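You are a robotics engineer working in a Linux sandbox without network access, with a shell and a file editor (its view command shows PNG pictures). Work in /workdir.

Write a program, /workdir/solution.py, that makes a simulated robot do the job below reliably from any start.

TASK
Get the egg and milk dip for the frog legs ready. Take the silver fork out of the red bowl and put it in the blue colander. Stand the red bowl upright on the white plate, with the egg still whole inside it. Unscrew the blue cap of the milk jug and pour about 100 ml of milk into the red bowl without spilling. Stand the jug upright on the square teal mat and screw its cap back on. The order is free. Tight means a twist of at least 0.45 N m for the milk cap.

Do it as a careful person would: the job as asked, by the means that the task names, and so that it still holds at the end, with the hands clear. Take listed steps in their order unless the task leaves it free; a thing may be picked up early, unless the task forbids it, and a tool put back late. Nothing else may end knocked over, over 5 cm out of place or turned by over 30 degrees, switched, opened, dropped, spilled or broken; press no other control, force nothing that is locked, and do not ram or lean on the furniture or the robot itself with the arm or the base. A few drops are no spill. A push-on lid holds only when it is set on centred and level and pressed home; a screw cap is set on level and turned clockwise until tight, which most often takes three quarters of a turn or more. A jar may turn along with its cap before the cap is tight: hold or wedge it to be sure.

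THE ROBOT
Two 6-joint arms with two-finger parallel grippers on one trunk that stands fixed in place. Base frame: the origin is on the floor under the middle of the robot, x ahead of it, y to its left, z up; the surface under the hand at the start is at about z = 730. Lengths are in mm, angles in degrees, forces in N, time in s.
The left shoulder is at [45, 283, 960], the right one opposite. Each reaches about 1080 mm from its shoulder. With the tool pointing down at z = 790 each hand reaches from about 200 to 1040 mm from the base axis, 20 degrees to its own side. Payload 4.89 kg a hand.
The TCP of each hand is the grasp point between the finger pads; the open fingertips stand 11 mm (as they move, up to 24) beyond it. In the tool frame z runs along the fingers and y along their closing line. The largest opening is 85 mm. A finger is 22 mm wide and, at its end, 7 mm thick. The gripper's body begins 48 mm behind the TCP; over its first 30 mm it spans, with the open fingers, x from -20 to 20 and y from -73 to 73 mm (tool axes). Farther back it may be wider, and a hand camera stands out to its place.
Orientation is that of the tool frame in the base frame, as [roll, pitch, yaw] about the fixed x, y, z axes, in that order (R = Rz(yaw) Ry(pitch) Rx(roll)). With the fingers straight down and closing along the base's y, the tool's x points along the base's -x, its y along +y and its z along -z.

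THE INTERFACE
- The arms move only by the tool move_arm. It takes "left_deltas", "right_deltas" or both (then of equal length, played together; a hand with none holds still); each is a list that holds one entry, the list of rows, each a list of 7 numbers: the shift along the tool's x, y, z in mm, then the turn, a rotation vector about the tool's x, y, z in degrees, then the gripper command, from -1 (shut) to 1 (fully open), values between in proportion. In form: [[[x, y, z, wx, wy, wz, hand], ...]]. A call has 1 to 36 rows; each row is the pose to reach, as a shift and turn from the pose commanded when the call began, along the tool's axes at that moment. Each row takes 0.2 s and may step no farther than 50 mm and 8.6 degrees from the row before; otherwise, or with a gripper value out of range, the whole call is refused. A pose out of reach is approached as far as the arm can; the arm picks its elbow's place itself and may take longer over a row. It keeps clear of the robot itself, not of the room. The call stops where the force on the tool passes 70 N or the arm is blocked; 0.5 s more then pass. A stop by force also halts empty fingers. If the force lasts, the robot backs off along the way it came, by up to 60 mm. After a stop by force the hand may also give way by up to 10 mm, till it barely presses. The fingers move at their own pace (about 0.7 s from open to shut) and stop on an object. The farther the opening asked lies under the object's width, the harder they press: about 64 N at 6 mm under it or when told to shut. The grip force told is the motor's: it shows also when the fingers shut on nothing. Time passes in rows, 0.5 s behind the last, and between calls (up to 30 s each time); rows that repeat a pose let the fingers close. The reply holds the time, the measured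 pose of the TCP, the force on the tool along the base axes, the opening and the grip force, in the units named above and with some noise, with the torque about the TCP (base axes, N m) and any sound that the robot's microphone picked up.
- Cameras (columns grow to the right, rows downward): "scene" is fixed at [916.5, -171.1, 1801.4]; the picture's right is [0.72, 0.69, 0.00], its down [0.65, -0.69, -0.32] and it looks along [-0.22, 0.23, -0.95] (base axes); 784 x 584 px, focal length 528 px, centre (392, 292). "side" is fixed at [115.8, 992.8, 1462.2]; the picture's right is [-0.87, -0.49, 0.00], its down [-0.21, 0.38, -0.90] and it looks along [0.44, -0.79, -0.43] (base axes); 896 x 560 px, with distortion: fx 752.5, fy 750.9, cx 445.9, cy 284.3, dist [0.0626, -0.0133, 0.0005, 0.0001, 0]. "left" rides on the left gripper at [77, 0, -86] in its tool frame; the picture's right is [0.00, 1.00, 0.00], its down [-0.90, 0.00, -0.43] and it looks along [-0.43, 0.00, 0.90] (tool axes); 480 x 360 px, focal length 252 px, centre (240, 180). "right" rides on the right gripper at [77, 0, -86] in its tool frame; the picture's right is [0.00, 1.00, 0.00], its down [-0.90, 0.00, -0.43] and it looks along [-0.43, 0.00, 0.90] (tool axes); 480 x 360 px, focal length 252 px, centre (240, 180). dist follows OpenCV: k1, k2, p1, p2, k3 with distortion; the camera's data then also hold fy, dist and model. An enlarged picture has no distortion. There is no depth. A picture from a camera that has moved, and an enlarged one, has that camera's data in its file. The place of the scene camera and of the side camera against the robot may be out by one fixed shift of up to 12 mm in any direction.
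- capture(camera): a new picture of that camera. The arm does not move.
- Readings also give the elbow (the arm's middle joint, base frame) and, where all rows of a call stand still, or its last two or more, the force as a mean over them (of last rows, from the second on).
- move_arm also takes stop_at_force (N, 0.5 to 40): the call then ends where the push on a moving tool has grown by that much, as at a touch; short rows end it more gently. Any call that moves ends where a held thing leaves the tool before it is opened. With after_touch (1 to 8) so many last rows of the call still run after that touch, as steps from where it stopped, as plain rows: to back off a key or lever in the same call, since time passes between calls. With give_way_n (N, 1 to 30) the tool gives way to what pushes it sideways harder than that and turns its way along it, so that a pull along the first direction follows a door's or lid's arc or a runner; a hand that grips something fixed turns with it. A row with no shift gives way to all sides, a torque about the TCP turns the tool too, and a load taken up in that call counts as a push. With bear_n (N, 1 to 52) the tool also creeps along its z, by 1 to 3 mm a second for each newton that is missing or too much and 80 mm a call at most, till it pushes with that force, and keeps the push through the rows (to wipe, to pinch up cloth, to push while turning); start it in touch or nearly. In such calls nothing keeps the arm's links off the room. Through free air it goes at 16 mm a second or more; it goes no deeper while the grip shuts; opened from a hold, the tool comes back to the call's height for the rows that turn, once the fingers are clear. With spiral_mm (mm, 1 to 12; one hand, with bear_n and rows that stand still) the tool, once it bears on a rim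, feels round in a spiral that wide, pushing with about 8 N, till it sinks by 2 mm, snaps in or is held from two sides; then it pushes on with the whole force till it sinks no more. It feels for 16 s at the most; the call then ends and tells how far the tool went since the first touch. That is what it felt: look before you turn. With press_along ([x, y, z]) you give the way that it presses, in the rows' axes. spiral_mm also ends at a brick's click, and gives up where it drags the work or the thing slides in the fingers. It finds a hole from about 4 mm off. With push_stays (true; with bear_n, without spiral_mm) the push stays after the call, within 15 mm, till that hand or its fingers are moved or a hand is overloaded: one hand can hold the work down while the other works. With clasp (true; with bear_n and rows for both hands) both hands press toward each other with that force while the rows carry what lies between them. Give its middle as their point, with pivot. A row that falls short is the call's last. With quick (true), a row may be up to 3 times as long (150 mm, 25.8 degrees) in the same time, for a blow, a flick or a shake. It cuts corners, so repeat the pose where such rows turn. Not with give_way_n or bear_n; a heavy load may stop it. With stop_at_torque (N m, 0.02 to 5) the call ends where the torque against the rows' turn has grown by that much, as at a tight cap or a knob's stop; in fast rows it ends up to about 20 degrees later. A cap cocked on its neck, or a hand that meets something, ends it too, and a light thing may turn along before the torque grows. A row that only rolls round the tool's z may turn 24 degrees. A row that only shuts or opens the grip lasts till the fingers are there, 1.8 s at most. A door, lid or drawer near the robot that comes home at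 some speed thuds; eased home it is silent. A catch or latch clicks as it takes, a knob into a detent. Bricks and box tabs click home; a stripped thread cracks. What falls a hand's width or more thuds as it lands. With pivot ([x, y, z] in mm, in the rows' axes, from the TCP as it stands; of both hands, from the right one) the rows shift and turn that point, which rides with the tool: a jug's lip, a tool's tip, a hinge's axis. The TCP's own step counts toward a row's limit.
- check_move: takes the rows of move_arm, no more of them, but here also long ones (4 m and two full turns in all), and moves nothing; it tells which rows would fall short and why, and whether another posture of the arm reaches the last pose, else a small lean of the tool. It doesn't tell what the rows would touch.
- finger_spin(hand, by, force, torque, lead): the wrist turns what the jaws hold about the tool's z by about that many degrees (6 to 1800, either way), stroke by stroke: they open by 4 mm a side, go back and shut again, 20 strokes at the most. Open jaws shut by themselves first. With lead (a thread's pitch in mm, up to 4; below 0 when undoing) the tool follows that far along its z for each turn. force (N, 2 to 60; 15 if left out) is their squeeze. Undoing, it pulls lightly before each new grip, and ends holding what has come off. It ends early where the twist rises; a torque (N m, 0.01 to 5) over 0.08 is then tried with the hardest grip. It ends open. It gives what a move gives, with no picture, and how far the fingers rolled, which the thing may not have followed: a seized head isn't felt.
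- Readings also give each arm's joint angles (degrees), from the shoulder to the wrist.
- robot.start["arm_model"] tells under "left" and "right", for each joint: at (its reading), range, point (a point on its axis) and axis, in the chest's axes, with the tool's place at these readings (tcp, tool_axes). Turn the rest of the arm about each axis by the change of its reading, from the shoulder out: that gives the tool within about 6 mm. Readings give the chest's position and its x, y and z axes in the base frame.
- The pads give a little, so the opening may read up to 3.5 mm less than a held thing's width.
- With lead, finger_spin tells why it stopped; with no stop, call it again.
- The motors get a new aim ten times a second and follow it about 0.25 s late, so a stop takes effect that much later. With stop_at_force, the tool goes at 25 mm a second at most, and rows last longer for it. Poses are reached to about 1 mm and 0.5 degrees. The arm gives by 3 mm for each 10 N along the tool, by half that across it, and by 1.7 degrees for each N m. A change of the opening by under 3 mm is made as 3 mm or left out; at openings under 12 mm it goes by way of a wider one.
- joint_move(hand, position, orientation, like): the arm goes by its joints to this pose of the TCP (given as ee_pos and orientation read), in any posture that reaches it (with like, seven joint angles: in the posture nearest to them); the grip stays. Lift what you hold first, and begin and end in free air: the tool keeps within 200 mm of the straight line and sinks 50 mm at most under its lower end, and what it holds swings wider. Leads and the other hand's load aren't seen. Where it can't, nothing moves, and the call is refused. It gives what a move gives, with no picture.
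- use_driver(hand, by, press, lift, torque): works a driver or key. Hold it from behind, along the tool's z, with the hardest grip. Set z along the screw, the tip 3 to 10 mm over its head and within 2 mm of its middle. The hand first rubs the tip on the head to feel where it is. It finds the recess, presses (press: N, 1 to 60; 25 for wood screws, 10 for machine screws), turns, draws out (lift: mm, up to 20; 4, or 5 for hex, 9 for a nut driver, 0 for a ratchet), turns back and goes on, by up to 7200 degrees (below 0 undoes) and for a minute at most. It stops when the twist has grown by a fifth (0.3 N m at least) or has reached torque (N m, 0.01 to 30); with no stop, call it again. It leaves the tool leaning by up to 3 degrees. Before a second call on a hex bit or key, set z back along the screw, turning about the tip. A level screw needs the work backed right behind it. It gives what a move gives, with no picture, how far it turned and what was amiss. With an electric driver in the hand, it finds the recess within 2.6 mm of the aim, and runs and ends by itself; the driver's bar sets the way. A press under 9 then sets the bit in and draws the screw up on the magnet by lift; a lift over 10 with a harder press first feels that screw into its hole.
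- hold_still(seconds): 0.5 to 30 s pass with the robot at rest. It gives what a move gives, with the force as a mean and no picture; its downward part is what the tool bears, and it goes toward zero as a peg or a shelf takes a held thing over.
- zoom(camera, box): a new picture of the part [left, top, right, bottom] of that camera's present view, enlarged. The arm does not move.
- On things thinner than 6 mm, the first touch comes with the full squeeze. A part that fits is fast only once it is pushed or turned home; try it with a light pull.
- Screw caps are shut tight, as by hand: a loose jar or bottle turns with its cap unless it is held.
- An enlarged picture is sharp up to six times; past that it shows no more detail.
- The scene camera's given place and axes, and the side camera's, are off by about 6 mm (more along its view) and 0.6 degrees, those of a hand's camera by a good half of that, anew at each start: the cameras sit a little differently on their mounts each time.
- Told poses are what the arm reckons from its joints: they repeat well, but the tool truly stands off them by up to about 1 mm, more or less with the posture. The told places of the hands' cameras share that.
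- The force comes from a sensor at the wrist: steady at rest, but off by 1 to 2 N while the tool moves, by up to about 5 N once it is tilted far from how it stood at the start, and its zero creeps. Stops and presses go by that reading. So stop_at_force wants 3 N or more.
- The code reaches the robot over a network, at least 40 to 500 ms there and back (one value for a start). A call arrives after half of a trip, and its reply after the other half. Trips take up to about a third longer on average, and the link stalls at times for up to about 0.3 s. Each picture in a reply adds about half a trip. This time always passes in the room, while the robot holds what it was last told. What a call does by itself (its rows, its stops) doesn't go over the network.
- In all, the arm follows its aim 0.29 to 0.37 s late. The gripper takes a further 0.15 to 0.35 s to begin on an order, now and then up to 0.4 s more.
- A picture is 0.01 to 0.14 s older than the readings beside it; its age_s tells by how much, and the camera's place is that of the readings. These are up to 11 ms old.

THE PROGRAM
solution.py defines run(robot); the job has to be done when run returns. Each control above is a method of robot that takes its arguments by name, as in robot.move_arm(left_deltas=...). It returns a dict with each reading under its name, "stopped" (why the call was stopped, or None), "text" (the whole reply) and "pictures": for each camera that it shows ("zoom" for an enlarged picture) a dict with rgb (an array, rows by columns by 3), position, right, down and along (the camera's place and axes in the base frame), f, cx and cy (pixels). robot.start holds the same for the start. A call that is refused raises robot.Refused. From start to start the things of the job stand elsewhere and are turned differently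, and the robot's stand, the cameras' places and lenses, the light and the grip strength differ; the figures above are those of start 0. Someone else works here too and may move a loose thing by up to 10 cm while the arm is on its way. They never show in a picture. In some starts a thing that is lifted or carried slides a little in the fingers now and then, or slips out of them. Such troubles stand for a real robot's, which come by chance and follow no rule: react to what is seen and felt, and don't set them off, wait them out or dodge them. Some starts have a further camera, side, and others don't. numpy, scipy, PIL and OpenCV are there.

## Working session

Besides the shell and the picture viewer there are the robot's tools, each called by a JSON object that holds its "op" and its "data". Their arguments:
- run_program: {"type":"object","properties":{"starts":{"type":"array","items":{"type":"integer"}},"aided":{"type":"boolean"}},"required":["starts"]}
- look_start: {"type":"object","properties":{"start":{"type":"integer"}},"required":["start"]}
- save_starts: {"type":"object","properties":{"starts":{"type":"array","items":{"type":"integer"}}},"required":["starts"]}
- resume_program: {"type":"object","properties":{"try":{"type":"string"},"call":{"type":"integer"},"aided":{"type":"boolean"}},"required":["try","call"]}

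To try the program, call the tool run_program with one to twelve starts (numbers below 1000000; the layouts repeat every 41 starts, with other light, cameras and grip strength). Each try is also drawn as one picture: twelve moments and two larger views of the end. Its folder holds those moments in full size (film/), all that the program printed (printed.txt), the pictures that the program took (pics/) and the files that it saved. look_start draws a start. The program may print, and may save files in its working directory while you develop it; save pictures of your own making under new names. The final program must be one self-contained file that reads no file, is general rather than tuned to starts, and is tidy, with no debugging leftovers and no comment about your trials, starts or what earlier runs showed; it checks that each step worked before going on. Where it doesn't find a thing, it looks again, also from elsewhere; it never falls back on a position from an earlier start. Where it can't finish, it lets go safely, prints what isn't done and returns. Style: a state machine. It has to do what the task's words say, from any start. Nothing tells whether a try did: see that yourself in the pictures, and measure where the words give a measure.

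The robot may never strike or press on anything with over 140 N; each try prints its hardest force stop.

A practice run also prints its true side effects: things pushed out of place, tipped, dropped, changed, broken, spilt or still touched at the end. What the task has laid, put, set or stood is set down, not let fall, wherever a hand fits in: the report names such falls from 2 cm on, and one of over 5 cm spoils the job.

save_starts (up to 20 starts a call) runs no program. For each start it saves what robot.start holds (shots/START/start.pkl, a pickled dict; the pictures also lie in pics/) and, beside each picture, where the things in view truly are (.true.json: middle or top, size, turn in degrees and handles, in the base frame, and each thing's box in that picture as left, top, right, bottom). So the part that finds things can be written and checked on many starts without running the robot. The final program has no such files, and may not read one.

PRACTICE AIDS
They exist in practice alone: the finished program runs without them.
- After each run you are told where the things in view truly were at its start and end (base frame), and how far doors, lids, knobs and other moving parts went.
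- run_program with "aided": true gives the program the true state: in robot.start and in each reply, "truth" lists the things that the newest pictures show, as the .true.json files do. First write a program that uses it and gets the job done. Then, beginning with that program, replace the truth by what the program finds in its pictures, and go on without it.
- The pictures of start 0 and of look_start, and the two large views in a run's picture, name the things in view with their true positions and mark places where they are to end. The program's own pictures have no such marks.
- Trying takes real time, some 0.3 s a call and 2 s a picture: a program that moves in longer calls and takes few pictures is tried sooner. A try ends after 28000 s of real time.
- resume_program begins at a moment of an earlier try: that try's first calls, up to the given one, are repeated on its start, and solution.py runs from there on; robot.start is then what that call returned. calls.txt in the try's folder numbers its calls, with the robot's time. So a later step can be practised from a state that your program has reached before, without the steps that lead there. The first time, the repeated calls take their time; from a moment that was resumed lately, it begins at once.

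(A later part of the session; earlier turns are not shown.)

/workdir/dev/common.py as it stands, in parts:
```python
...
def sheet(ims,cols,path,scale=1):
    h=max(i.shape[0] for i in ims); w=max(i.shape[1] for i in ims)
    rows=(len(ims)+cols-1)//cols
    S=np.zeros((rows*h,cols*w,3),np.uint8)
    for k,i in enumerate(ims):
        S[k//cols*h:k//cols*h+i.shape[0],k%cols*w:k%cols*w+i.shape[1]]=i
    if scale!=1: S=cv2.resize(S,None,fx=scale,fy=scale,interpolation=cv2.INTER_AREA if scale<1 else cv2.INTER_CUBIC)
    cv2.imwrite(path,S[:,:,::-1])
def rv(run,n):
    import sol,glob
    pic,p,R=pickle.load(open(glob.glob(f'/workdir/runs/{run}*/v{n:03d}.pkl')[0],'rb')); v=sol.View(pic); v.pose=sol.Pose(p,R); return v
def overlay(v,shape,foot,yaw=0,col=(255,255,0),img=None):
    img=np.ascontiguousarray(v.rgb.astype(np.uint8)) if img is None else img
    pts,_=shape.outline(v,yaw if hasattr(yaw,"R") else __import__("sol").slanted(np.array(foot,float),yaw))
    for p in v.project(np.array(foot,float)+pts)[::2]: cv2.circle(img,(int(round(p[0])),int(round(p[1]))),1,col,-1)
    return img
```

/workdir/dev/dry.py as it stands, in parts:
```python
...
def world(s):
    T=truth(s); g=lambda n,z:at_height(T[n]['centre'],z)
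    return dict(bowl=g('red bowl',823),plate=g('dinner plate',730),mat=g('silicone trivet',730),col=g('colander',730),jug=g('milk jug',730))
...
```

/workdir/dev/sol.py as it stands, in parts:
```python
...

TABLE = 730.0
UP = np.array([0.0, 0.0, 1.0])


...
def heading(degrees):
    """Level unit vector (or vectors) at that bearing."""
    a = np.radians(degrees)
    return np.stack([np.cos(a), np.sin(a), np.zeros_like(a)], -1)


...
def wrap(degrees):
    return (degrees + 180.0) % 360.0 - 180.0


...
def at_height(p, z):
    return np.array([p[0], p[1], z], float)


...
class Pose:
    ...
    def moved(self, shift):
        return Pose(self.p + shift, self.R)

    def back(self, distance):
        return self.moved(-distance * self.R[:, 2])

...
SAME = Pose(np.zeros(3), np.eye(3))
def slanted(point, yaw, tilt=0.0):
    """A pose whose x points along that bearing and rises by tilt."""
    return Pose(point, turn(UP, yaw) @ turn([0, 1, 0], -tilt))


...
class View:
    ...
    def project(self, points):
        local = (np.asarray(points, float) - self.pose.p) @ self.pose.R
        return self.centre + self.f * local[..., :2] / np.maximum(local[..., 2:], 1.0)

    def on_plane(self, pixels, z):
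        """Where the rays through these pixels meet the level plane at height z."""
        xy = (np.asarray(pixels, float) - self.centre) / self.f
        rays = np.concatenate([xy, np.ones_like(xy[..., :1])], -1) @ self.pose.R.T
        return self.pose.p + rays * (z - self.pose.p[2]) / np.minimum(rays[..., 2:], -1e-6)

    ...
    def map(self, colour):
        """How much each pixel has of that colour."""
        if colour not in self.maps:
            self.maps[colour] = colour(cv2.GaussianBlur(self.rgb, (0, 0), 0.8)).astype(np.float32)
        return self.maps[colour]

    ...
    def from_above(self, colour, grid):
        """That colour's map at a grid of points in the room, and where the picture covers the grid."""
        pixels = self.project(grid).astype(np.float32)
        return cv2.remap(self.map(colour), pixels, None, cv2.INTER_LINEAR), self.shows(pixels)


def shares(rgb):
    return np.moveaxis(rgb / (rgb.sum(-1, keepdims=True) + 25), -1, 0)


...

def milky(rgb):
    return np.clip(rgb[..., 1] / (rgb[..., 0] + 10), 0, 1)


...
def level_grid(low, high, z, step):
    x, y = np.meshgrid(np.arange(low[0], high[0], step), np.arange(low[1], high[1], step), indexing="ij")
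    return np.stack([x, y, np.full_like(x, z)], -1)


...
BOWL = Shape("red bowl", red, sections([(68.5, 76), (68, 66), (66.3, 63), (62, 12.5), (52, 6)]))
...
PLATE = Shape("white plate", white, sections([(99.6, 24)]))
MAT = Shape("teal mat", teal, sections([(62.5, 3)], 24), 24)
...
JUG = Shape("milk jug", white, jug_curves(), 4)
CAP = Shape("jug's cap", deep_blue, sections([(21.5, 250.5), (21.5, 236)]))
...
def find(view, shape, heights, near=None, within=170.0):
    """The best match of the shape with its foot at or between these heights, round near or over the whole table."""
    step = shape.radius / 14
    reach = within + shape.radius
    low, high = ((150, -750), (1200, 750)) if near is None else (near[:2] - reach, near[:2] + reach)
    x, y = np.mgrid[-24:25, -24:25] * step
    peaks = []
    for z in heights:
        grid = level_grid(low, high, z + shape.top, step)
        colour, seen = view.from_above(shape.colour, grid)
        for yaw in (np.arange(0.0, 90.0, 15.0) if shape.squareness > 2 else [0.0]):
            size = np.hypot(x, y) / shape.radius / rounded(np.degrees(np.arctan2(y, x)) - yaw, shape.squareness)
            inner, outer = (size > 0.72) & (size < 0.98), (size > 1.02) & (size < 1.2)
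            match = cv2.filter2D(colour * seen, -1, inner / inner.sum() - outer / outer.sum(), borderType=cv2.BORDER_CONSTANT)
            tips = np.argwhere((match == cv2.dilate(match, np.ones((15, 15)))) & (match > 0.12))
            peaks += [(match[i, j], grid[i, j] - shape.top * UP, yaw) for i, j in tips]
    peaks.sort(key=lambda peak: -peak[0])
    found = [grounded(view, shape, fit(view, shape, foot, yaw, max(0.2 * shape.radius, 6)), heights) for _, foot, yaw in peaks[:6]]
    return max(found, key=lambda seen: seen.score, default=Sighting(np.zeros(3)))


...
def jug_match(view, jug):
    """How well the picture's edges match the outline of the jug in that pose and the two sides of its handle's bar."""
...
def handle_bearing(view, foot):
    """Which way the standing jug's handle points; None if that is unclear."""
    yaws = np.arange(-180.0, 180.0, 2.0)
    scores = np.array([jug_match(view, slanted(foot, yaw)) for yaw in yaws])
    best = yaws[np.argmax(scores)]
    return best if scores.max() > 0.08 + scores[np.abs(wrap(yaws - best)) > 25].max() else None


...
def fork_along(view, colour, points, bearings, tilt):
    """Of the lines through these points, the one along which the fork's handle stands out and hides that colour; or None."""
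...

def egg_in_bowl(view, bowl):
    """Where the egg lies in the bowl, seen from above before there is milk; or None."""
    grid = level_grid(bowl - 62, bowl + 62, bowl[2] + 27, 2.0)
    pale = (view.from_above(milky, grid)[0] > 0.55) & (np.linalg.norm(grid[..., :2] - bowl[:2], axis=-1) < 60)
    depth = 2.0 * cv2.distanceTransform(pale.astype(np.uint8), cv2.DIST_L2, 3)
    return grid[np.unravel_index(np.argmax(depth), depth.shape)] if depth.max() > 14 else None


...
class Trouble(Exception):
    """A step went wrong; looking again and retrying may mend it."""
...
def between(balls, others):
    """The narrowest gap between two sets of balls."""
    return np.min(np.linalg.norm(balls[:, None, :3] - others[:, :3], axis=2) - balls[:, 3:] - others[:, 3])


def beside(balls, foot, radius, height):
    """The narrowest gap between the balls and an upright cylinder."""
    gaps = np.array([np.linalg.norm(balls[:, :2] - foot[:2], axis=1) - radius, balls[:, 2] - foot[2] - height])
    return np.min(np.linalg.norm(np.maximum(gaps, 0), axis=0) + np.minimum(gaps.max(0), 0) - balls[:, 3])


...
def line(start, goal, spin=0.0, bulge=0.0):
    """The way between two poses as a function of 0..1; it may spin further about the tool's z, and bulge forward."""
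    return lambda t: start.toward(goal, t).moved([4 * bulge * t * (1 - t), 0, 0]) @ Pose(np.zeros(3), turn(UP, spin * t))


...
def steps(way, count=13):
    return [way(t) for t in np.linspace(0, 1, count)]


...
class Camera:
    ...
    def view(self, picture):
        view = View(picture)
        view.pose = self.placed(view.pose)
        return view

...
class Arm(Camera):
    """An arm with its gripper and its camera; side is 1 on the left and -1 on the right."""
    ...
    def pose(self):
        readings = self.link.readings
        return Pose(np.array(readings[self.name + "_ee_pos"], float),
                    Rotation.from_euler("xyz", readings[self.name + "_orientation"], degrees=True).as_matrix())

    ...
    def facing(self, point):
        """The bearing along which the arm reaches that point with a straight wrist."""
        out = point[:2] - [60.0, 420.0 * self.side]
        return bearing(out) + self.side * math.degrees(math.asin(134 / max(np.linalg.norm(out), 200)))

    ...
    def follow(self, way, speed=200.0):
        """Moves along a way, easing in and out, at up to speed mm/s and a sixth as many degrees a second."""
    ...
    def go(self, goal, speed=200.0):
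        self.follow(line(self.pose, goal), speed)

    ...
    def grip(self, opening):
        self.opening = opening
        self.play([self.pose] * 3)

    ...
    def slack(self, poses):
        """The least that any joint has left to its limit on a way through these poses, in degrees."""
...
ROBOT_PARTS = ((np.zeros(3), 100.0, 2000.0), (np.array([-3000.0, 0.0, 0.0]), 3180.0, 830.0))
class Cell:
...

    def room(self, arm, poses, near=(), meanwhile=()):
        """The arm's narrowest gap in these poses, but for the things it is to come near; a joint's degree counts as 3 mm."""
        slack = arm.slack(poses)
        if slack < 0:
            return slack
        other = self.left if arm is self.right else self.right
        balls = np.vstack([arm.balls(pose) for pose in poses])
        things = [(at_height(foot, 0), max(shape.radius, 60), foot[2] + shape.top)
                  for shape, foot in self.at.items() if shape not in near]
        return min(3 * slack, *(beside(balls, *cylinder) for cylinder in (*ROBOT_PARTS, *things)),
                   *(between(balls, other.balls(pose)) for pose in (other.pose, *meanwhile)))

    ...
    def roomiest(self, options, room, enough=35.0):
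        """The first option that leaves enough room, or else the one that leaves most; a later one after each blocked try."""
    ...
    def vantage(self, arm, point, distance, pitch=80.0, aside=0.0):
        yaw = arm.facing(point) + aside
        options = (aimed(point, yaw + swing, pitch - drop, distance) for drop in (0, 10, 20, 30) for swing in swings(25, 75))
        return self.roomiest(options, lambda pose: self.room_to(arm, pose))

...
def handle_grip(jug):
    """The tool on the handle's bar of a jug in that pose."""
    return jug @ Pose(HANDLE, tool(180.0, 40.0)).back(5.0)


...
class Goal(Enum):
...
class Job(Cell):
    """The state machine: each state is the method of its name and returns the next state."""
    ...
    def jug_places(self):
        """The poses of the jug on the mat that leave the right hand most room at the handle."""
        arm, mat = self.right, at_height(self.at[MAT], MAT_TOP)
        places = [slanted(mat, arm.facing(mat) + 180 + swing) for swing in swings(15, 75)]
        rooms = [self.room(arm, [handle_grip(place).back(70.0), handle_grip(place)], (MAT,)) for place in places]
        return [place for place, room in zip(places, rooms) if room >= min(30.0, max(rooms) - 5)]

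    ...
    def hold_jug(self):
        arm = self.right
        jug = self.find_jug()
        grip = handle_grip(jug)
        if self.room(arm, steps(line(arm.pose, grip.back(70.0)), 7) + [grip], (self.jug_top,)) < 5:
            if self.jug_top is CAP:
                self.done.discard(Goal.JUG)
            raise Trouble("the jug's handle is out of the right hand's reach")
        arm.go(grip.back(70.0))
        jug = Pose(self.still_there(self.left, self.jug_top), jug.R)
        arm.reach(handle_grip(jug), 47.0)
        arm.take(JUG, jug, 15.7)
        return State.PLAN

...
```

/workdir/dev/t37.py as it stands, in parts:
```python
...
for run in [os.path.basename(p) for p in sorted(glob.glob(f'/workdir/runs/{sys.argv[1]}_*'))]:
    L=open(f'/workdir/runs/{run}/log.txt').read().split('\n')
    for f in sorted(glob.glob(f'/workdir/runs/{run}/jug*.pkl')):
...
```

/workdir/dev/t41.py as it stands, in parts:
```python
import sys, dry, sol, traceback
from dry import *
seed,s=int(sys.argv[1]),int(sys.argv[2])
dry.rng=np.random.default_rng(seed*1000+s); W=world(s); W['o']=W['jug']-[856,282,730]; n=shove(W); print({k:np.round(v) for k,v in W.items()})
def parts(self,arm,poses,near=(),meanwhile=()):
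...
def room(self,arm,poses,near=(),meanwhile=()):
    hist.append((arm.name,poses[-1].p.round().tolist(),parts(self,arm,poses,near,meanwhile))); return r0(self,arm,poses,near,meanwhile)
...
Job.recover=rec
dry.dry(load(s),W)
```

```bash
cd /workdir/dev; sed -i 's/^import sys, dry, sol, traceback/import sys, sol, traceback; import dry as D/; s/^dry.rng=/D.rng=/; s/^dry.dry(/D.dry(/' t41.py; python3 t41.py 3 2 10; python3 t41.py 3 23 6;  python3 t41.py 3 32 4; python3 t41.py 3 36 21; python3 -c "
from dry import *
for n in ('plate','mat'): print(n,[tuple(world(s)[n][:2].astype(int).tolist()) for s in range(41)])"
```

```text
{'bowl': array([ 857., -220.,  823.]), 'plate': array([317., 177., 730.]), 'mat': array([576.,  60., 730.]), 'col': array([820.,  91., 730.]), 'jug': array([856., 282., 730.]), 'o': array([0., 0., 0.])}
('right', [279.0, 140.0, 931.0], ('base', -26))
('right', [294.0, 129.0, 931.0], ('trunk', -17))
('right', [274.0, 147.0, 931.0], ('base', -26))
('right', [302.0, 126.0, 931.0], ('trunk', -27))
('right', [270.0, 155.0, 931.0], ('base', -26))
('right', [311.0, 124.0, 931.0], ('trunk', -39))
('right', [267.0, 163.0, 931.0], ('base', -26))
('right', [320.0, 123.0, 931.0], ('trunk', -51))
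('right', [265.0, 172.0, 931.0], ('base', -26))
('right', [266.0, 181.0, 931.0], ('base', -26))
{'bowl': array([ 857., -370.,  823.]), 'plate': array([ 465., -248.,  730.]), 'mat': array([373.,   3., 730.]), 'col': array([820., -59., 730.]), 'jug': array([856., 132., 730.]), 'o': array([   0., -150.,    0.])}
('left', [366.0, 2.0, 1048.0], ('blue colander', 9))
('left', [366.0, 2.0, 1048.0], ('blue colander', 21))
('left', [249.0, 102.0, 1094.0], ('trunk', 47))
('left', [408.0, -22.0, 1108.0], ('base', 70))
('left', [409.0, -21.0, 1108.0], ('base', 70))
('right', [373.0, -49.0, 919.0], ('trunk', -2))
{'bowl': array([ 957., -370.,  823.]), 'plate': array([ 517., -192.,  730.]), 'mat': array([378.,  70., 730.]), 'col': array([920., -59., 730.]), 'jug': array([956., 132., 730.]), 'o': array([ 100., -150.,    0.])}
('left', [243.0, 153.0, 1094.0], ('slack', 52))
('left', [416.0, 48.0, 1108.0], ('base', 70))
('left', [413.0, 47.0, 1108.0], ('base', 70))
('right', [349.0, 25.0, 919.0], ('trunk', 2))
{'bowl': array([ 957., -370.,  823.]), 'plate': array([ 569., -243.,  730.]), 'mat': array([605.,  19., 730.]), 'col': array([920., -59., 730.]), 'jug': array([1033.,  120.,  730.]), 'o': array([ 100., -150.,    0.])}
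('left', [1054.0, 117.0, 1110.0], ('slack', -999, [None, None]))
('left', [1051.0, 108.0, 1110.0], ('slack', -999, [None, None]))
('left', [1054.0, 126.0, 1110.0], ('slack', -999, [None, None]))
('left', [1044.0, 102.0, 1110.0], ('slack', -999, [None, None]))
('left', [1050.0, 134.0, 1110.0], ('slack', -999, [None, None]))
('left', [1035.0, 99.0, 1110.0], ('slack', -999, [None, None]))
('left', [1042.0, 140.0, 1110.0], ('slack', -999, [None, None]))
('left', [1032.0, 120.0, 1112.0], ('slack', -999, [None, None]))
('left', [1032.0, 121.0, 1112.0], ('slack', -999, [None, None]))
('left', [1032.0, 120.0, 1112.0], ('slack', -999, [None, None]))
('left', [1033.0, 121.0, 1112.0], ('slack', -999, [None, None]))
('left', [1032.0, 119.0, 1112.0], ('slack', -999, [None, None]))
('left', [1033.0, 122.0, 1112.0], ('slack', -999, [None, None]))
('left', [1033.0, 119.0, 1112.0], ('slack', -999, [None, None]))
('left', [1010.0, 124.0, 1109.0], ('slack', -999, [None, None]))
('left', [1013.0, 134.0, 1109.0], ('slack', -999, [None, None]))
('left', [1010.0, 114.0, 1109.0], ('slack', -999, [None, None]))
('left', [1021.0, 141.0, 1109.0], ('slack', -999, [None, None]))
('left', [1015.0, 104.0, 1109.0], ('slack', -999, [None, None]))
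('left', [1031.0, 144.0, 1109.0], ('slack', -999, [None, None]))
('left', [1023.0, 98.0, 1109.0], ('slack', -999, [None, None]))
plate [(461, -262), (416, 60), (360, 152), (466, -193), (371, -207), (427, -144), (368, -95), (372, -43), (474, -121), (433, -73), (439, 30), (376, -131), (497, 95), (369, -60), (493, -281), (562, -64), (474, -348), (458, -256), (461, -89), (543, 78), (328, 0), (372, -88), (550, -208), (465, -248), (402, -122), (386, -44), (463, -226), (472, -136), (473, -103), (461, -125), (357, -121), (420, -103), (517, -192), (433, -5), (474, -305), (447, 18), (569, -243), (464, 26), (497, -92), (364, -51), (422, -125)]
mat [(578, 98), (662, 110), (576, 60), (611, 33), (535, 186), (397, 162), (588, 153), (412, 198), (709, 223), (366, 206), (608, 228), (426, 235), (425, 308), (511, 136), (534, -67), (412, 141), (373, 155), (494, 245), (680, 433), (402, 285), (513, 274), (705, 204), (693, 159), (424, 9), (359, 139), (518, 222), (593, 50), (407, 112), (649, 97), (491, 210), (522, 253), (478, 237), (423, 81), (683, 275), (432, 128), (439, 230), (605, 19), (636, 340), (360, 182), (633, 339), (495, 213)]
```

```bash
cd /workdir/dev; cat > t42.py <<'E'
from sol import *
class L: pass
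def mk(name,side,pose):
    link=L(); link.readings={name+'_ee_pos':pose.p,name+'_orientation':Rotation.from_matrix(pose.R).as_euler('xyz',degrees=True)}
    A=Arm.__new__(Arm); A.side=side; A.load=None; A.link=link; A.name=name; return A
def parts(self,arm,poses,near=(),meanwhile=()):
    sl=arm.slack(poses)
    if sl<0: return ('slack',round(max(sl,-999)))
    other=self.left if arm is self.right else self.right
    balls=np.vstack([arm.balls(p) for p in poses])
    d={'slack':3*sl,'trunk':beside(balls,*ROBOT_PARTS[0]),'base':beside(balls,*ROBOT_PARTS[1]),'other':min(between(balls,other.balls(p)) for p in (other.pose,*meanwhile))}
    for sh,f in self.at.items():
        if sh not in near: d[sh.name[-5:]]=beside(balls,at_height(f,0),max(sh.radius,60),f[2]+sh.top)
    k=min(d,key=d.get); return (k,round(d[k]))
j=Job.__new__(Job); j.blocked=0
for mat,plate in (((412,198),(372,-43)),((373,3),(465,-248)),((378,70),(517,-192)),((366,206),(433,-73)),((424,9),(465,-248)),((359,139),(402,-122))):
    j.right=mk('right',-1,SAME); j.right=mk('right',-1,j.right.rest); j.left=mk('left',1,SAME); j.left=mk('left',1,j.left.rest)
    m=np.array([*mat,734.]); j.at={PLATE:np.array([*plate,730.]),BOWL:np.array([*plate,736.])}
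    j.left=mk('left',1,j.vantage(j.left,m+250*UP,210))
    print(mat)
    for sw in np.arange(-75,76,15):
        g=handle_grip(slanted(m,j.right.facing(m)+180+sw))
        print('  ',sw,round(wrap(j.right.facing(m)+180+sw)),parts(j,j.right,[g.back(70),g]),[parts(j,j.right,steps(line(j.right.pose,g.back(70),bulge=b),7)) for b in (0,80,160)])
E
python3 t42.py
```

```text
(412, 198)
   -75 154 ('trunk', -47) [('trunk', -43), ('trunk', -43), ('trunk', -43)]
   -60 169 ('trunk', -26) [('trunk', -57), ('trunk', -20), ('trunk', -1)]
   -45 -176 ('trunk', -34) [('trunk', -86), ('trunk', -44), ('trunk', -34)]
   -30 -161 ('trunk', -74) [('trunk', -74), ('trunk', -74), ('trunk', -74)]
   -15 -146 ('trunk', -60) [('trunk', -60), ('trunk', -60), ('trunk', -60)]
   0 -131 ('trunk', -6) [('trunk', -6), ('trunk', -6), ('trunk', -6)]
   15 -116 ('trunk', 60) [('trunk', 23), ('trunk', 24), ('trunk', 24)]
   30 -101 ('base', 70) [('trunk', 21), ('trunk', 24), ('trunk', 24)]
   45 -86 ('base', 70) [('trunk', 22), ('trunk', 24), ('trunk', 24)]
   60 -71 ('base', 70) [('trunk', 24), ('trunk', 24), ('trunk', 24)]
   75 -56 ('base', 70) [('trunk', 24), ('trunk', 24), ('trunk', 24)]
(373, 3)
   -75 144 ('trunk', -30) [('trunk', -76), ('trunk', -37), ('other', -48)]
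   -60 159 ('trunk', -112) [('trunk', -112), ('trunk', -112), ('trunk', -112)]
   -45 174 ('trunk', -111) [('trunk', -111), ('trunk', -111), ('trunk', -111)]
   -30 -171 ('trunk', -63) [('trunk', -63), ('trunk', -63), ('trunk', -63)]
   -15 -156 ('trunk', -18) [('trunk', -5), ('trunk', -5), ('trunk', -5)]
   0 -141 ('slack', 24) [('trunk', -3), ('trunk', 24), ('trunk', 24)]
   15 -126 ('slack', 14) [('trunk', -6), ('slack', 14), ('slack', 14)]
   30 -111 ('slack', 24) [('trunk', -6), ('slack', 24), ('slack', 24)]
   45 -96 ('slack', 51) [('trunk', -3), ('trunk', 24), ('trunk', 24)]
   60 -81 ('base', 70) [('trunk', 1), ('trunk', 24), ('trunk', 24)]
   75 -66 ('other', 61) [('trunk', 7), ('trunk', 24), ('trunk', 24)]
(378, 70)
   -75 149 ('trunk', 2) [('trunk', -72), ('trunk', -33), ('other', -14)]
   -60 164 ('trunk', -74) [('trunk', -102), ('trunk', -74), ('trunk', -74)]
   -45 179 ('trunk', -143) [('trunk', -143), ('trunk', -143), ('trunk', -143)]
   -30 -166 ('trunk', -95) [('trunk', -95), ('trunk', -95), ('trunk', -95)]
   -15 -151 ('trunk', -42) [('trunk', -42), ('trunk', -42), ('trunk', -42)]
   0 -136 ('trunk', 8) [('trunk', 6), ('trunk', 11), ('trunk', 11)]
   15 -121 ('slack', 40) [('trunk', 2), ('trunk', 24), ('trunk', 24)]
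   30 -106 ('slack', 48) [('trunk', 2), ('trunk', 24), ('trunk', 24)]
   45 -91 ('base', 70) [('trunk', 4), ('trunk', 24), ('trunk', 24)]
   60 -76 ('base', 70) [('trunk', 8), ('trunk', 24), ('trunk', 24)]
   75 -61 ('base', 70) [('trunk', 13), ('trunk', 24), ('trunk', 24)]
(366, 206)
   -75 158 ('trunk', -41) [('trunk', -70), ('other', -30), ('other', -30)]
   -60 173 ('trunk', -18) [('trunk', -90), ('trunk', -58), ('trunk', -20)]
   -45 -172 ('trunk', -56) [('trunk', -120), ('trunk', -80), ('trunk', -56)]
   -30 -157 ('trunk', -107) [('trunk', -107), ('trunk', -107), ('trunk', -107)]
   -15 -142 ('trunk', -93) [('trunk', -93), ('trunk', -93), ('trunk', -93)]
   0 -127 ('trunk', -33) [('trunk', -33), ('trunk', -33), ('trunk', -33)]
   15 -112 ('trunk', 33) [('trunk', 18), ('trunk', 24), ('trunk', 24)]
   30 -97 ('base', 70) [('trunk', 17), ('trunk', 24), ('trunk', 24)]
   45 -82 ('base', 70) [('trunk', 18), ('trunk', 24), ('trunk', 24)]
   60 -67 ('base', 70) [('trunk', 20), ('trunk', 24), ('trunk', 24)]
   75 -52 ('base', 70) [('trunk', 24), ('trunk', 24), ('trunk', 24)]
(424, 9)
   -75 141 ('trunk', 20) [('trunk', -29), ('other', 11), ('other', -40)]
   -60 156 ('trunk', -60) [('trunk', -60), ('trunk', -60), ('trunk', -60)]
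   -45 171 ('trunk', -104) [('trunk', -104), ('trunk', -104), ('trunk', -104)]
   -30 -174 ('trunk', -70) [('trunk', -70), ('trunk', -70), ('trunk', -70)]
   -15 -159 ('trunk', -17) [('trunk', -17), ('trunk', -17), ('trunk', -17)]
   0 -144 ('trunk', 38) [('trunk', 6), ('trunk', 24), ('trunk', 24)]
   15 -129 ('slack', 30) [('trunk', 3), ('trunk', 24), ('trunk', 24)]
   30 -114 ('slack', 38) [('trunk', 2), ('trunk', 24), ('trunk', 24)]
   45 -99 ('slack', 64) [('trunk', 4), ('trunk', 24), ('trunk', 24)]
   60 -84 ('base', 70) [('trunk', 8), ('trunk', 24), ('trunk', 24)]
   75 -69 ('other', 69) [('trunk', 13), ('trunk', 24), ('trunk', 24)]
(359, 139)
   -75 155 ('trunk', -6) [('trunk', -69), ('trunk', -38), ('trunk', -1)]
   -60 170 ('trunk', -44) [('trunk', -122), ('trunk', -81), ('trunk', -44)]
   -45 -175 ('trunk', -106) [('trunk', -106), ('trunk', -106), ('trunk', -106)]
   -30 -160 ('trunk', -132) [('trunk', -132), ('trunk', -132), ('trunk', -132)]
   -15 -145 ('trunk', -76) [('trunk', -76), ('trunk', -76), ('trunk', -76)]
   0 -130 ('trunk', -19) [('trunk', -19), ('trunk', -19), ('trunk', -19)]
   15 -115 ('trunk', 38) [('trunk', 8), ('trunk', 24), ('trunk', 24)]
   30 -100 ('base', 70) [('trunk', 7), ('trunk', 24), ('trunk', 24)]
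   45 -85 ('base', 70) [('trunk', 9), ('trunk', 24), ('trunk', 24)]
   60 -70 ('base', 70) [('trunk', 12), ('trunk', 24), ('trunk', 24)]
   75 -55 ('base', 70) [('trunk', 17), ('trunk', 24), ('trunk', 24)]
```

```bash
cd /workdir/dev; grep -n "find_jug" /workdir/runs/025_start7/log.txt | grep "zoom<zoom<find" | cut -c1-80; cat > t43.py <<'E'
from sol import *
from common import *
ims=[]
for n,foot in ((103,(856.5,231.4,730)),(126,(411.4,199,733.2)),(147,(412.2,195.9,733.5)),(153,(412,195.9,733.3)),(174,(411.1,197.2,733.2))):
    v=rv('025_start7',n); foot=np.array(foot); y=handle_bearing(v,foot)
    yaws=np.arange(-180,180,2.); sc=np.array([jug_match(v,slanted(foot,a)) for a in yaws]); o=np.argsort(-sc)[:8]
    print(n,y,[(int(yaws[i]),round(float(sc[i]),2)) for i in o]); ims.append(overlay(v,JUG,foot,y))
sheet(ims,3,'/workdir/v/out.png')
E
python3 t43.py
```

```text
103:103 t223.8 zoom left zoom<zoom<find_jug<take_jug<run<run
126:126 t271.5 zoom left zoom<zoom<find_jug<take_jug<run<run
147:147 t308.1 zoom left zoom<zoom<find_jug<hold_jug<run<run
153:153 t318.6 zoom left zoom<zoom<find_jug<take_jug<run<run
174:174 t354.7 zoom left zoom<zoom<find_jug<hold_jug<run<run
103 -112.0 [(-112, 1.15), (-110, 1.13), (-114, 1.02), (-108, 1.02), (-116, 0.87), (70, 0.87), (-106, 0.85), (68, 0.85)]
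126 -114.0 [(-114, 1.26), (-116, 1.13), (-112, 1.1), (-118, 0.92), (-110, 0.91), (-108, 0.84), (156, 0.83), (154, 0.82)]
147 -130.0 [(-130, 1.3), (-132, 1.16), (-128, 1.12), (-134, 0.94), (-126, 0.91), (-136, 0.85), (-124, 0.84), (-40, 0.79)]
153 -130.0 [(-130, 1.24), (-128, 1.14), (-132, 1.12), (-134, 0.93), (-126, 0.93), (-124, 0.87), (-136, 0.82), (140, 0.81)]
174 -116.0 [(-116, 1.24), (-114, 1.18), (-118, 1.07), (-112, 0.96), (-120, 0.9), (-110, 0.88), (-122, 0.85), (156, 0.82)]
```

View /workdir/v/out.png

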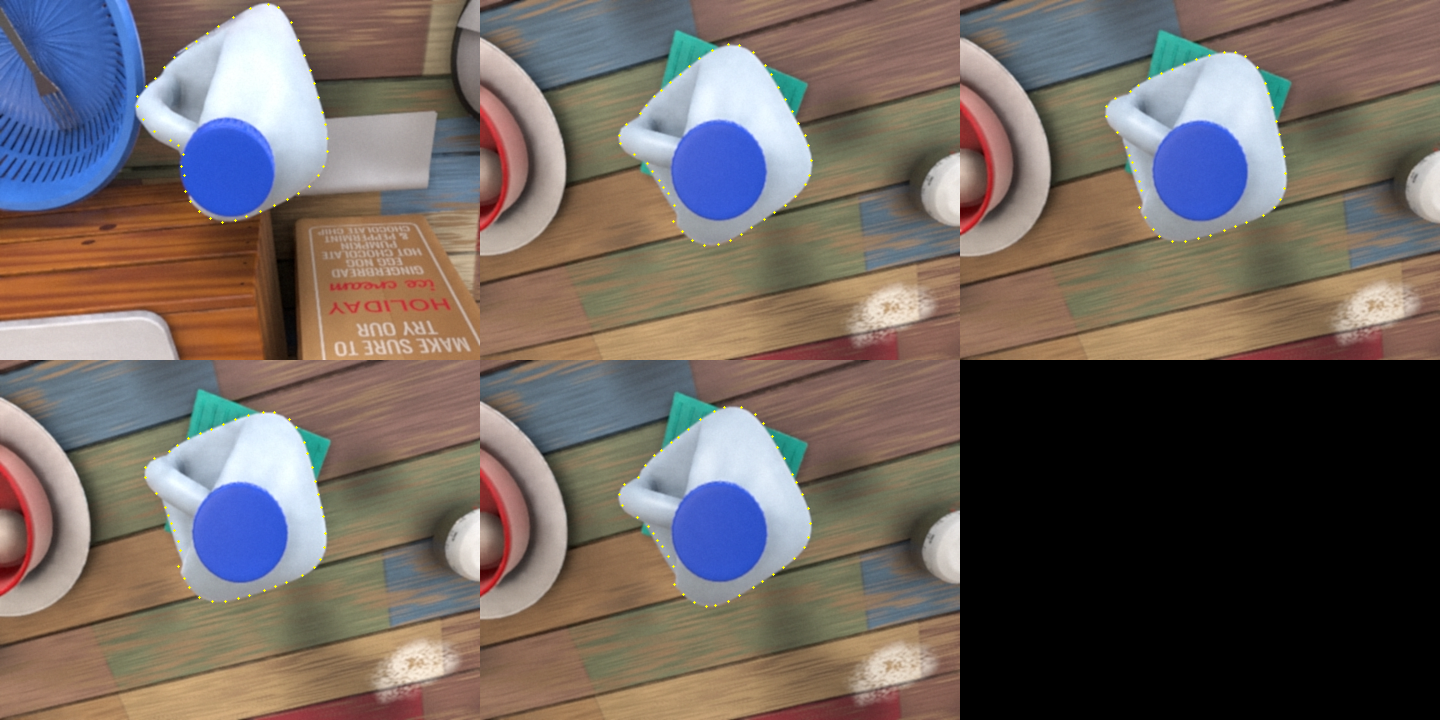

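```bash
cd /workdir/dev; python3 - <<'E'
p='src/60_cell.py'; s=open(p).read()
s=s.replace('''    def room(self, arm, poses, near=(), meanwhile=()):
        """The arm's narrowest gap in these poses, but for the things it is to come near; a joint's degree counts as 3 mm."""
''','''    def room(self, arm, poses, near=(), meanwhile=()):
        """The arm's narrowest gap in these poses, but for the things it is to come near; a joint's degree counts as 3 mm.

        The other arm counts where it is, or else in the poses that it will have meanwhile.
        """
''')
s=s.replace("for pose in (other.pose, *meanwhile)))","for pose in meanwhile or [other.pose]))")
open(p,'w').write(s)
p='src/70_job.py'; s=open(p).read()
s=s.replace('''        rooms = [self.room(arm, [handle_grip(place).back(70.0), handle_grip(place)], (MAT,)) for place in places]
''','''        rooms = [self.room(arm, [grip.back(70.0), grip], (MAT,), [self.left.rest]) for grip in map(handle_grip, places)]
''')
s=s.replace('''        if self.room(arm, steps(line(arm.pose, grip.back(70.0)), 7) + [grip], (self.jug_top,)) < 5:
            if self.jug_top is CAP:
                self.done.discard(Goal.JUG)
            raise Trouble("the jug's handle is out of the right hand's reach")
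        arm.go(grip.back(70.0))
''','''        ways = [line(arm.pose, grip.back(70.0), bulge=bulge) for bulge in (0.0, 50.0, 100.0)]
        try:
            arm.follow(self.roomiest(ways, lambda way: self.room(arm, steps(way, 9) + [grip], (self.jug_top,)), 15.0))
        except Trouble:
            if self.jug_top is CAP:
                self.done.discard(Goal.JUG)
            raise
''')
open(p,'w').write(s)
E
sed -i 's/for p in (other.pose,\*meanwhile)/for p in meanwhile or [other.pose]/' t41.py t42.py
python3 build.py; python3 dry.py s3 mv 23 32
grep -h "capture scene" /workdir/runs/025_start{0,3,4,5}/log.txt | cut -c1-70
cat > t44.py <<'E'
from sol import *
from common import *
import time
def fork_fallen(before, view):
    """The fork as a bar that shows in the view and didn't before, taken to lie a little above the table; or None."""
    grid = level_grid((150, -750), (1200, 750), TABLE + 30, 3.0)
    change = np.linalg.norm(view.from_above(plain, grid)[0] - before.from_above(plain, grid)[0], axis=-1)
    change = np.minimum(change / 0.1, 1)
    offsets = level_grid((-90, -90), (91, 91), 0.0, 3.0)
    matches = []
    for yaw in np.arange(0.0, 180.0, 4.0):
        along, across = np.abs(offsets @ heading(yaw)), np.abs(offsets @ heading(yaw + 90))
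        bar, flanks = (along < 80) & (across < 5), (along < 80) & (across > 15) & (across < 30)
        match = cv2.filter2D(change, -1, bar / bar.sum() - 2 * flanks / flanks.sum())
        matches.append((match.max(), slanted(grid[np.unravel_index(np.argmax(match), match.shape)], yaw)))
    score, pose = max(matches, key=lambda match: match[0])
    return score, pose, change
ims=[]
T={0:(618,-130,805,84),3:(659,-53,734,115),4:(620,-87,731,41),5:(619,-46,769,83)}
for s,n in ((0,91),(3,90),(4,91),(5,92)):
    run=f'025_start{s}'
    nb=[int(l.split()[0]) for l in open(f'/workdir/runs/{run}/log.txt') if 'capture scene' in l and 'survey' in l][-1]
    t=time.time(); sc,p,ch=fork_fallen(rv(run,nb),rv(run,n)); print(s,nb,round(sc,2),p.p,round(p.yaw),T[s],round(time.time()-t,2))
    ims.append(np.repeat((ch*255).astype(np.uint8)[...,None],3,2))
sheet(ims,2,'/workdir/v/out.png',1.3)
E
python3 t44.py
```

```text
seed 3 start 23 mat [373.   3. 730.] 260 495 {} []
seed 3 start 32 mat [378.  70. 730.] 263 492 {} []
3 t0.0 capture scene look<__init__<__init__<__init__<_init2<run
6 t7.4 capture scene look<survey<run<run<<module><_run_code
47 t96.2 capture scene look<survey<run<run<<module><_run_code
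91 t203.9 capture scene look<lay_fork<run<run<<module><_run_code
3 t0.0 capture scene look<__init__<__init__<__init__<_init2<run
6 t7.4 capture scene look<survey<run<run<<module><_run_code
47 t94.4 capture scene look<survey<run<run<<module><_run_code
90 t199.3 capture scene look<lay_fork<run<run<<module><_run_code
3 t0.0 capture scene look<__init__<__init__<__init__<_init2<run
6 t8.7 capture scene look<survey<run<run<<module><_run_code
47 t103.3 capture scene look<survey<run<run<<module><_run_code
91 t219.5 capture scene look<lay_fork<run<run<<module><_run_code
3 t0.0 capture scene look<__init__<__init__<__init__<_init2<run
6 t8.1 capture scene look<survey<run<run<<module><_run_code
47 t98.8 capture scene look<survey<run<run<<module><_run_code
92 t211.9 capture scene look<lay_fork<run<run<<module><_run_code
0 47 0.79 [ 606. -117.  760.] 84 (618, -130, 805, 84) 0.36
3 47 0.56 [669. -42. 760.] 116 (659, -53, 734, 115) 0.35
4 47 0.74 [627. -87. 760.] 40 (620, -87, 731, 41) 0.35
5 47 0.11 [204. 345. 760.] 128 (619, -46, 769, 83) 0.34
```

View /workdir/v/out.png

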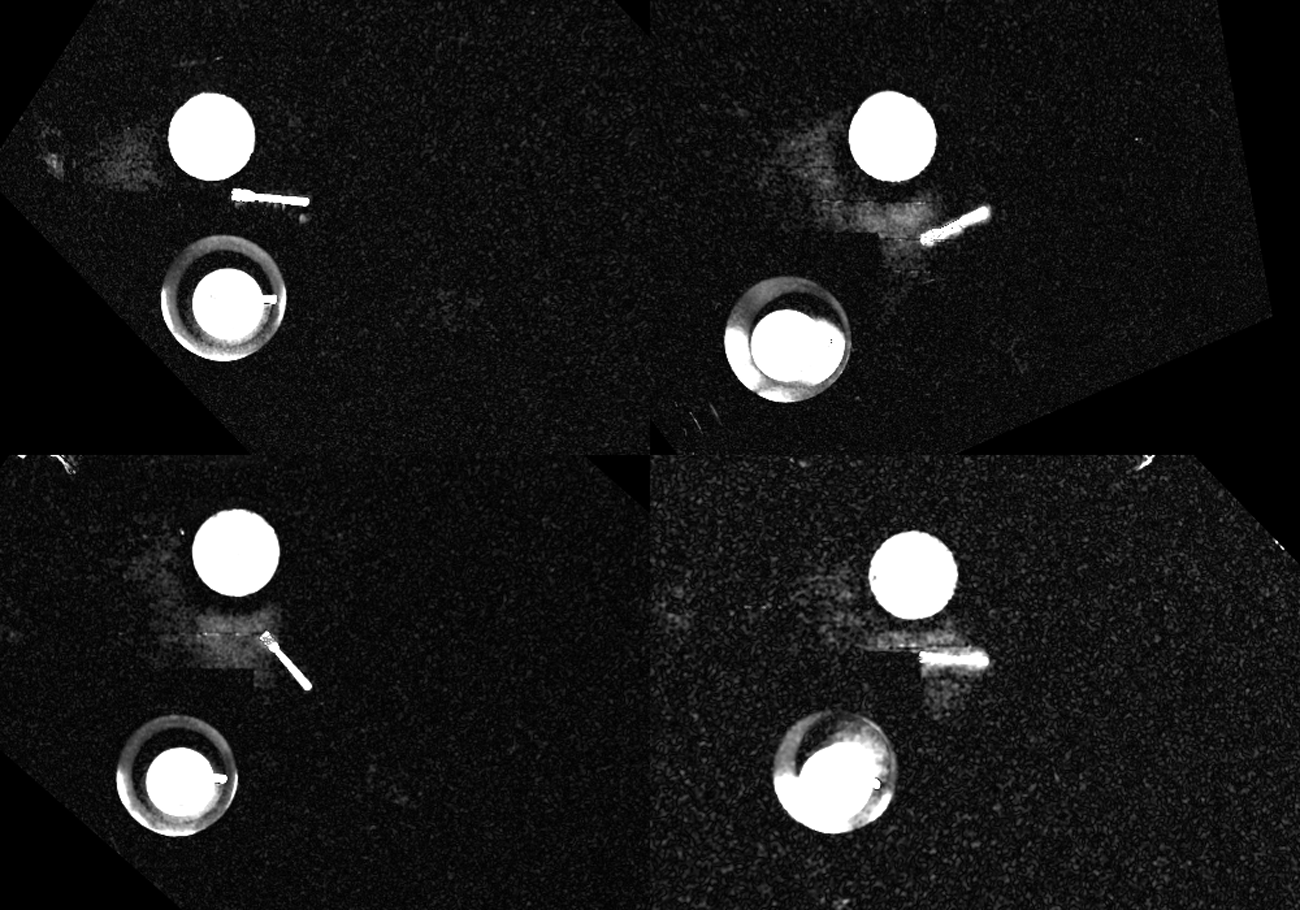

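```bash
cd /workdir/dev; python3 - <<'E'
p='src/40_parts.py'; s=open(p).read()
s=s.replace('''def egg_in_bowl(''','''def fork_fallen(before, view):
    """The middle of a bar of the fork's size that shows now and didn't before, with x along it; or None."""
    grid = level_grid(*WORKTOP, TABLE + 30, 3.0)
    change = np.linalg.norm(view.from_above(plain, grid)[0] - before.from_above(plain, grid)[0], axis=-1)
    offsets = level_grid((-90, -90), (91, 91), 0.0, 3.0)
    matches = []
    for yaw in np.arange(0.0, 180.0, 4.0):
        along, across = np.abs(offsets @ heading(yaw)), np.abs(offsets @ heading(yaw + 90))
        bar, flanks = (along < 85) & (across < 5), (along < 85) & (np.abs(across - 22) < 7)
        match = cv2.filter2D(np.minimum(change / 0.15, 1), -1, bar / bar.sum() - 1.3 * flanks / flanks.sum())
        matches.append((match.max(), slanted(grid[np.unravel_index(np.argmax(match), match.shape)], yaw)))
    score, middle = max(matches, key=lambda entry: entry[0])
    return middle if score > 0.25 else None


def fork_near(view, middle):
    """The middle of the lying fork as a close view shows it, given about where it is; or None."""
    out, aside, skew = (grid.ravel() for grid in np.meshgrid((-50.0, 50.0), np.arange(-40.0, 40.0), np.arange(-12.0, 13.0, 2.0)))
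    points = middle @ np.column_stack([out, aside, 0 * out])
    handle = fork_along(view, gaudy, points, middle.yaw + skew + 180 * (out < 0), 0.0)
    return None if handle is None else handle @ SAME.moved([-50.0, 0.0, 0.0])


def egg_in_bowl(''')
open(p,'w').write(s)
p='src/20_view.py'; s=open(p).read()
s=s.replace('''def milky(rgb):''','''def gaudy(rgb):
    return np.clip((np.ptp(shares(rgb), axis=0) - 0.08) / 0.1, 0, 1)


def milky(rgb):''')
open(p,'w').write(s)
p='src/10_head.py'; s=open(p).read()
s=s.replace("TABLE = 730.0\n","TABLE = 730.0\nWORKTOP = ((150, -750), (1200, 750))\n")
open(p,'w').write(s)
p='src/30_shapes.py'; s=open(p).read()
s=s.replace("low, high = ((150, -750), (1200, 750)) if near","low, high = WORKTOP if near")
open(p,'w').write(s)
E
python3 build.py; cat > t44.py <<'E'
from sol import *
from common import *
import time
ims=[]
T={0:(618,-130,805,84),3:(659,-53,734,115),4:(620,-87,731,41),5:(619,-46,769,83)}
for s,n,hs in ((0,91,(94,98,102)),(3,90,(93,97,101)),(4,91,(94,98,102)),(5,92,(95,99,103))):
    run=f'025_start{s}'
    p=fork_fallen(rv(run,47),rv(run,n)); print(s,p.p,round(p.yaw),T[s])
    for h in hs:
        v=rv(run,h); q=fork_near(v,p); print('    ',None if q is None else (v.on_plane(v.project(q.p),T[s][2]).round(),round(q.yaw)))
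        im=np.ascontiguousarray(v.rgb.astype(np.uint8))
        if q is not None:
            for k in range(-80,81,10): cv2.circle(im,tuple(v.project(q@np.array([k,0,0.])).round().astype(int).tolist()),2,(255,255,0) if k<70 else (255,0,0),-1)
        ims.append(im)
sheet(ims,3,'/workdir/v/out.png',0.8)
E
python3 t44.py
```

```text
0 [ 606. -129.  760.] 84 (618, -130, 805, 84)
     (array([ 619., -130.,  805.]), 84)
     (array([ 619., -129.,  805.]), 83)
     (array([ 617., -148.,  805.]), 83)
3 [669. -48. 760.] 116 (659, -53, 734, 115)
     (array([656., -49., 734.]), 115)
     (array([655., -47., 734.]), 114)
     (array([652., -40., 734.]), 114)
4 [624. -90. 760.] 40 (620, -87, 731, 41)
     (array([630., -81., 731.]), 40)
     (array([632., -80., 731.]), 41)
     (array([637., -76., 731.]), 42)
5 [621. -39. 760.] 88 (619, -46, 769, 83)
     (array([619., -40., 769.]), 88)
     (array([618., -40., 769.]), 87)
     (array([618., -43., 769.]), 85)
```

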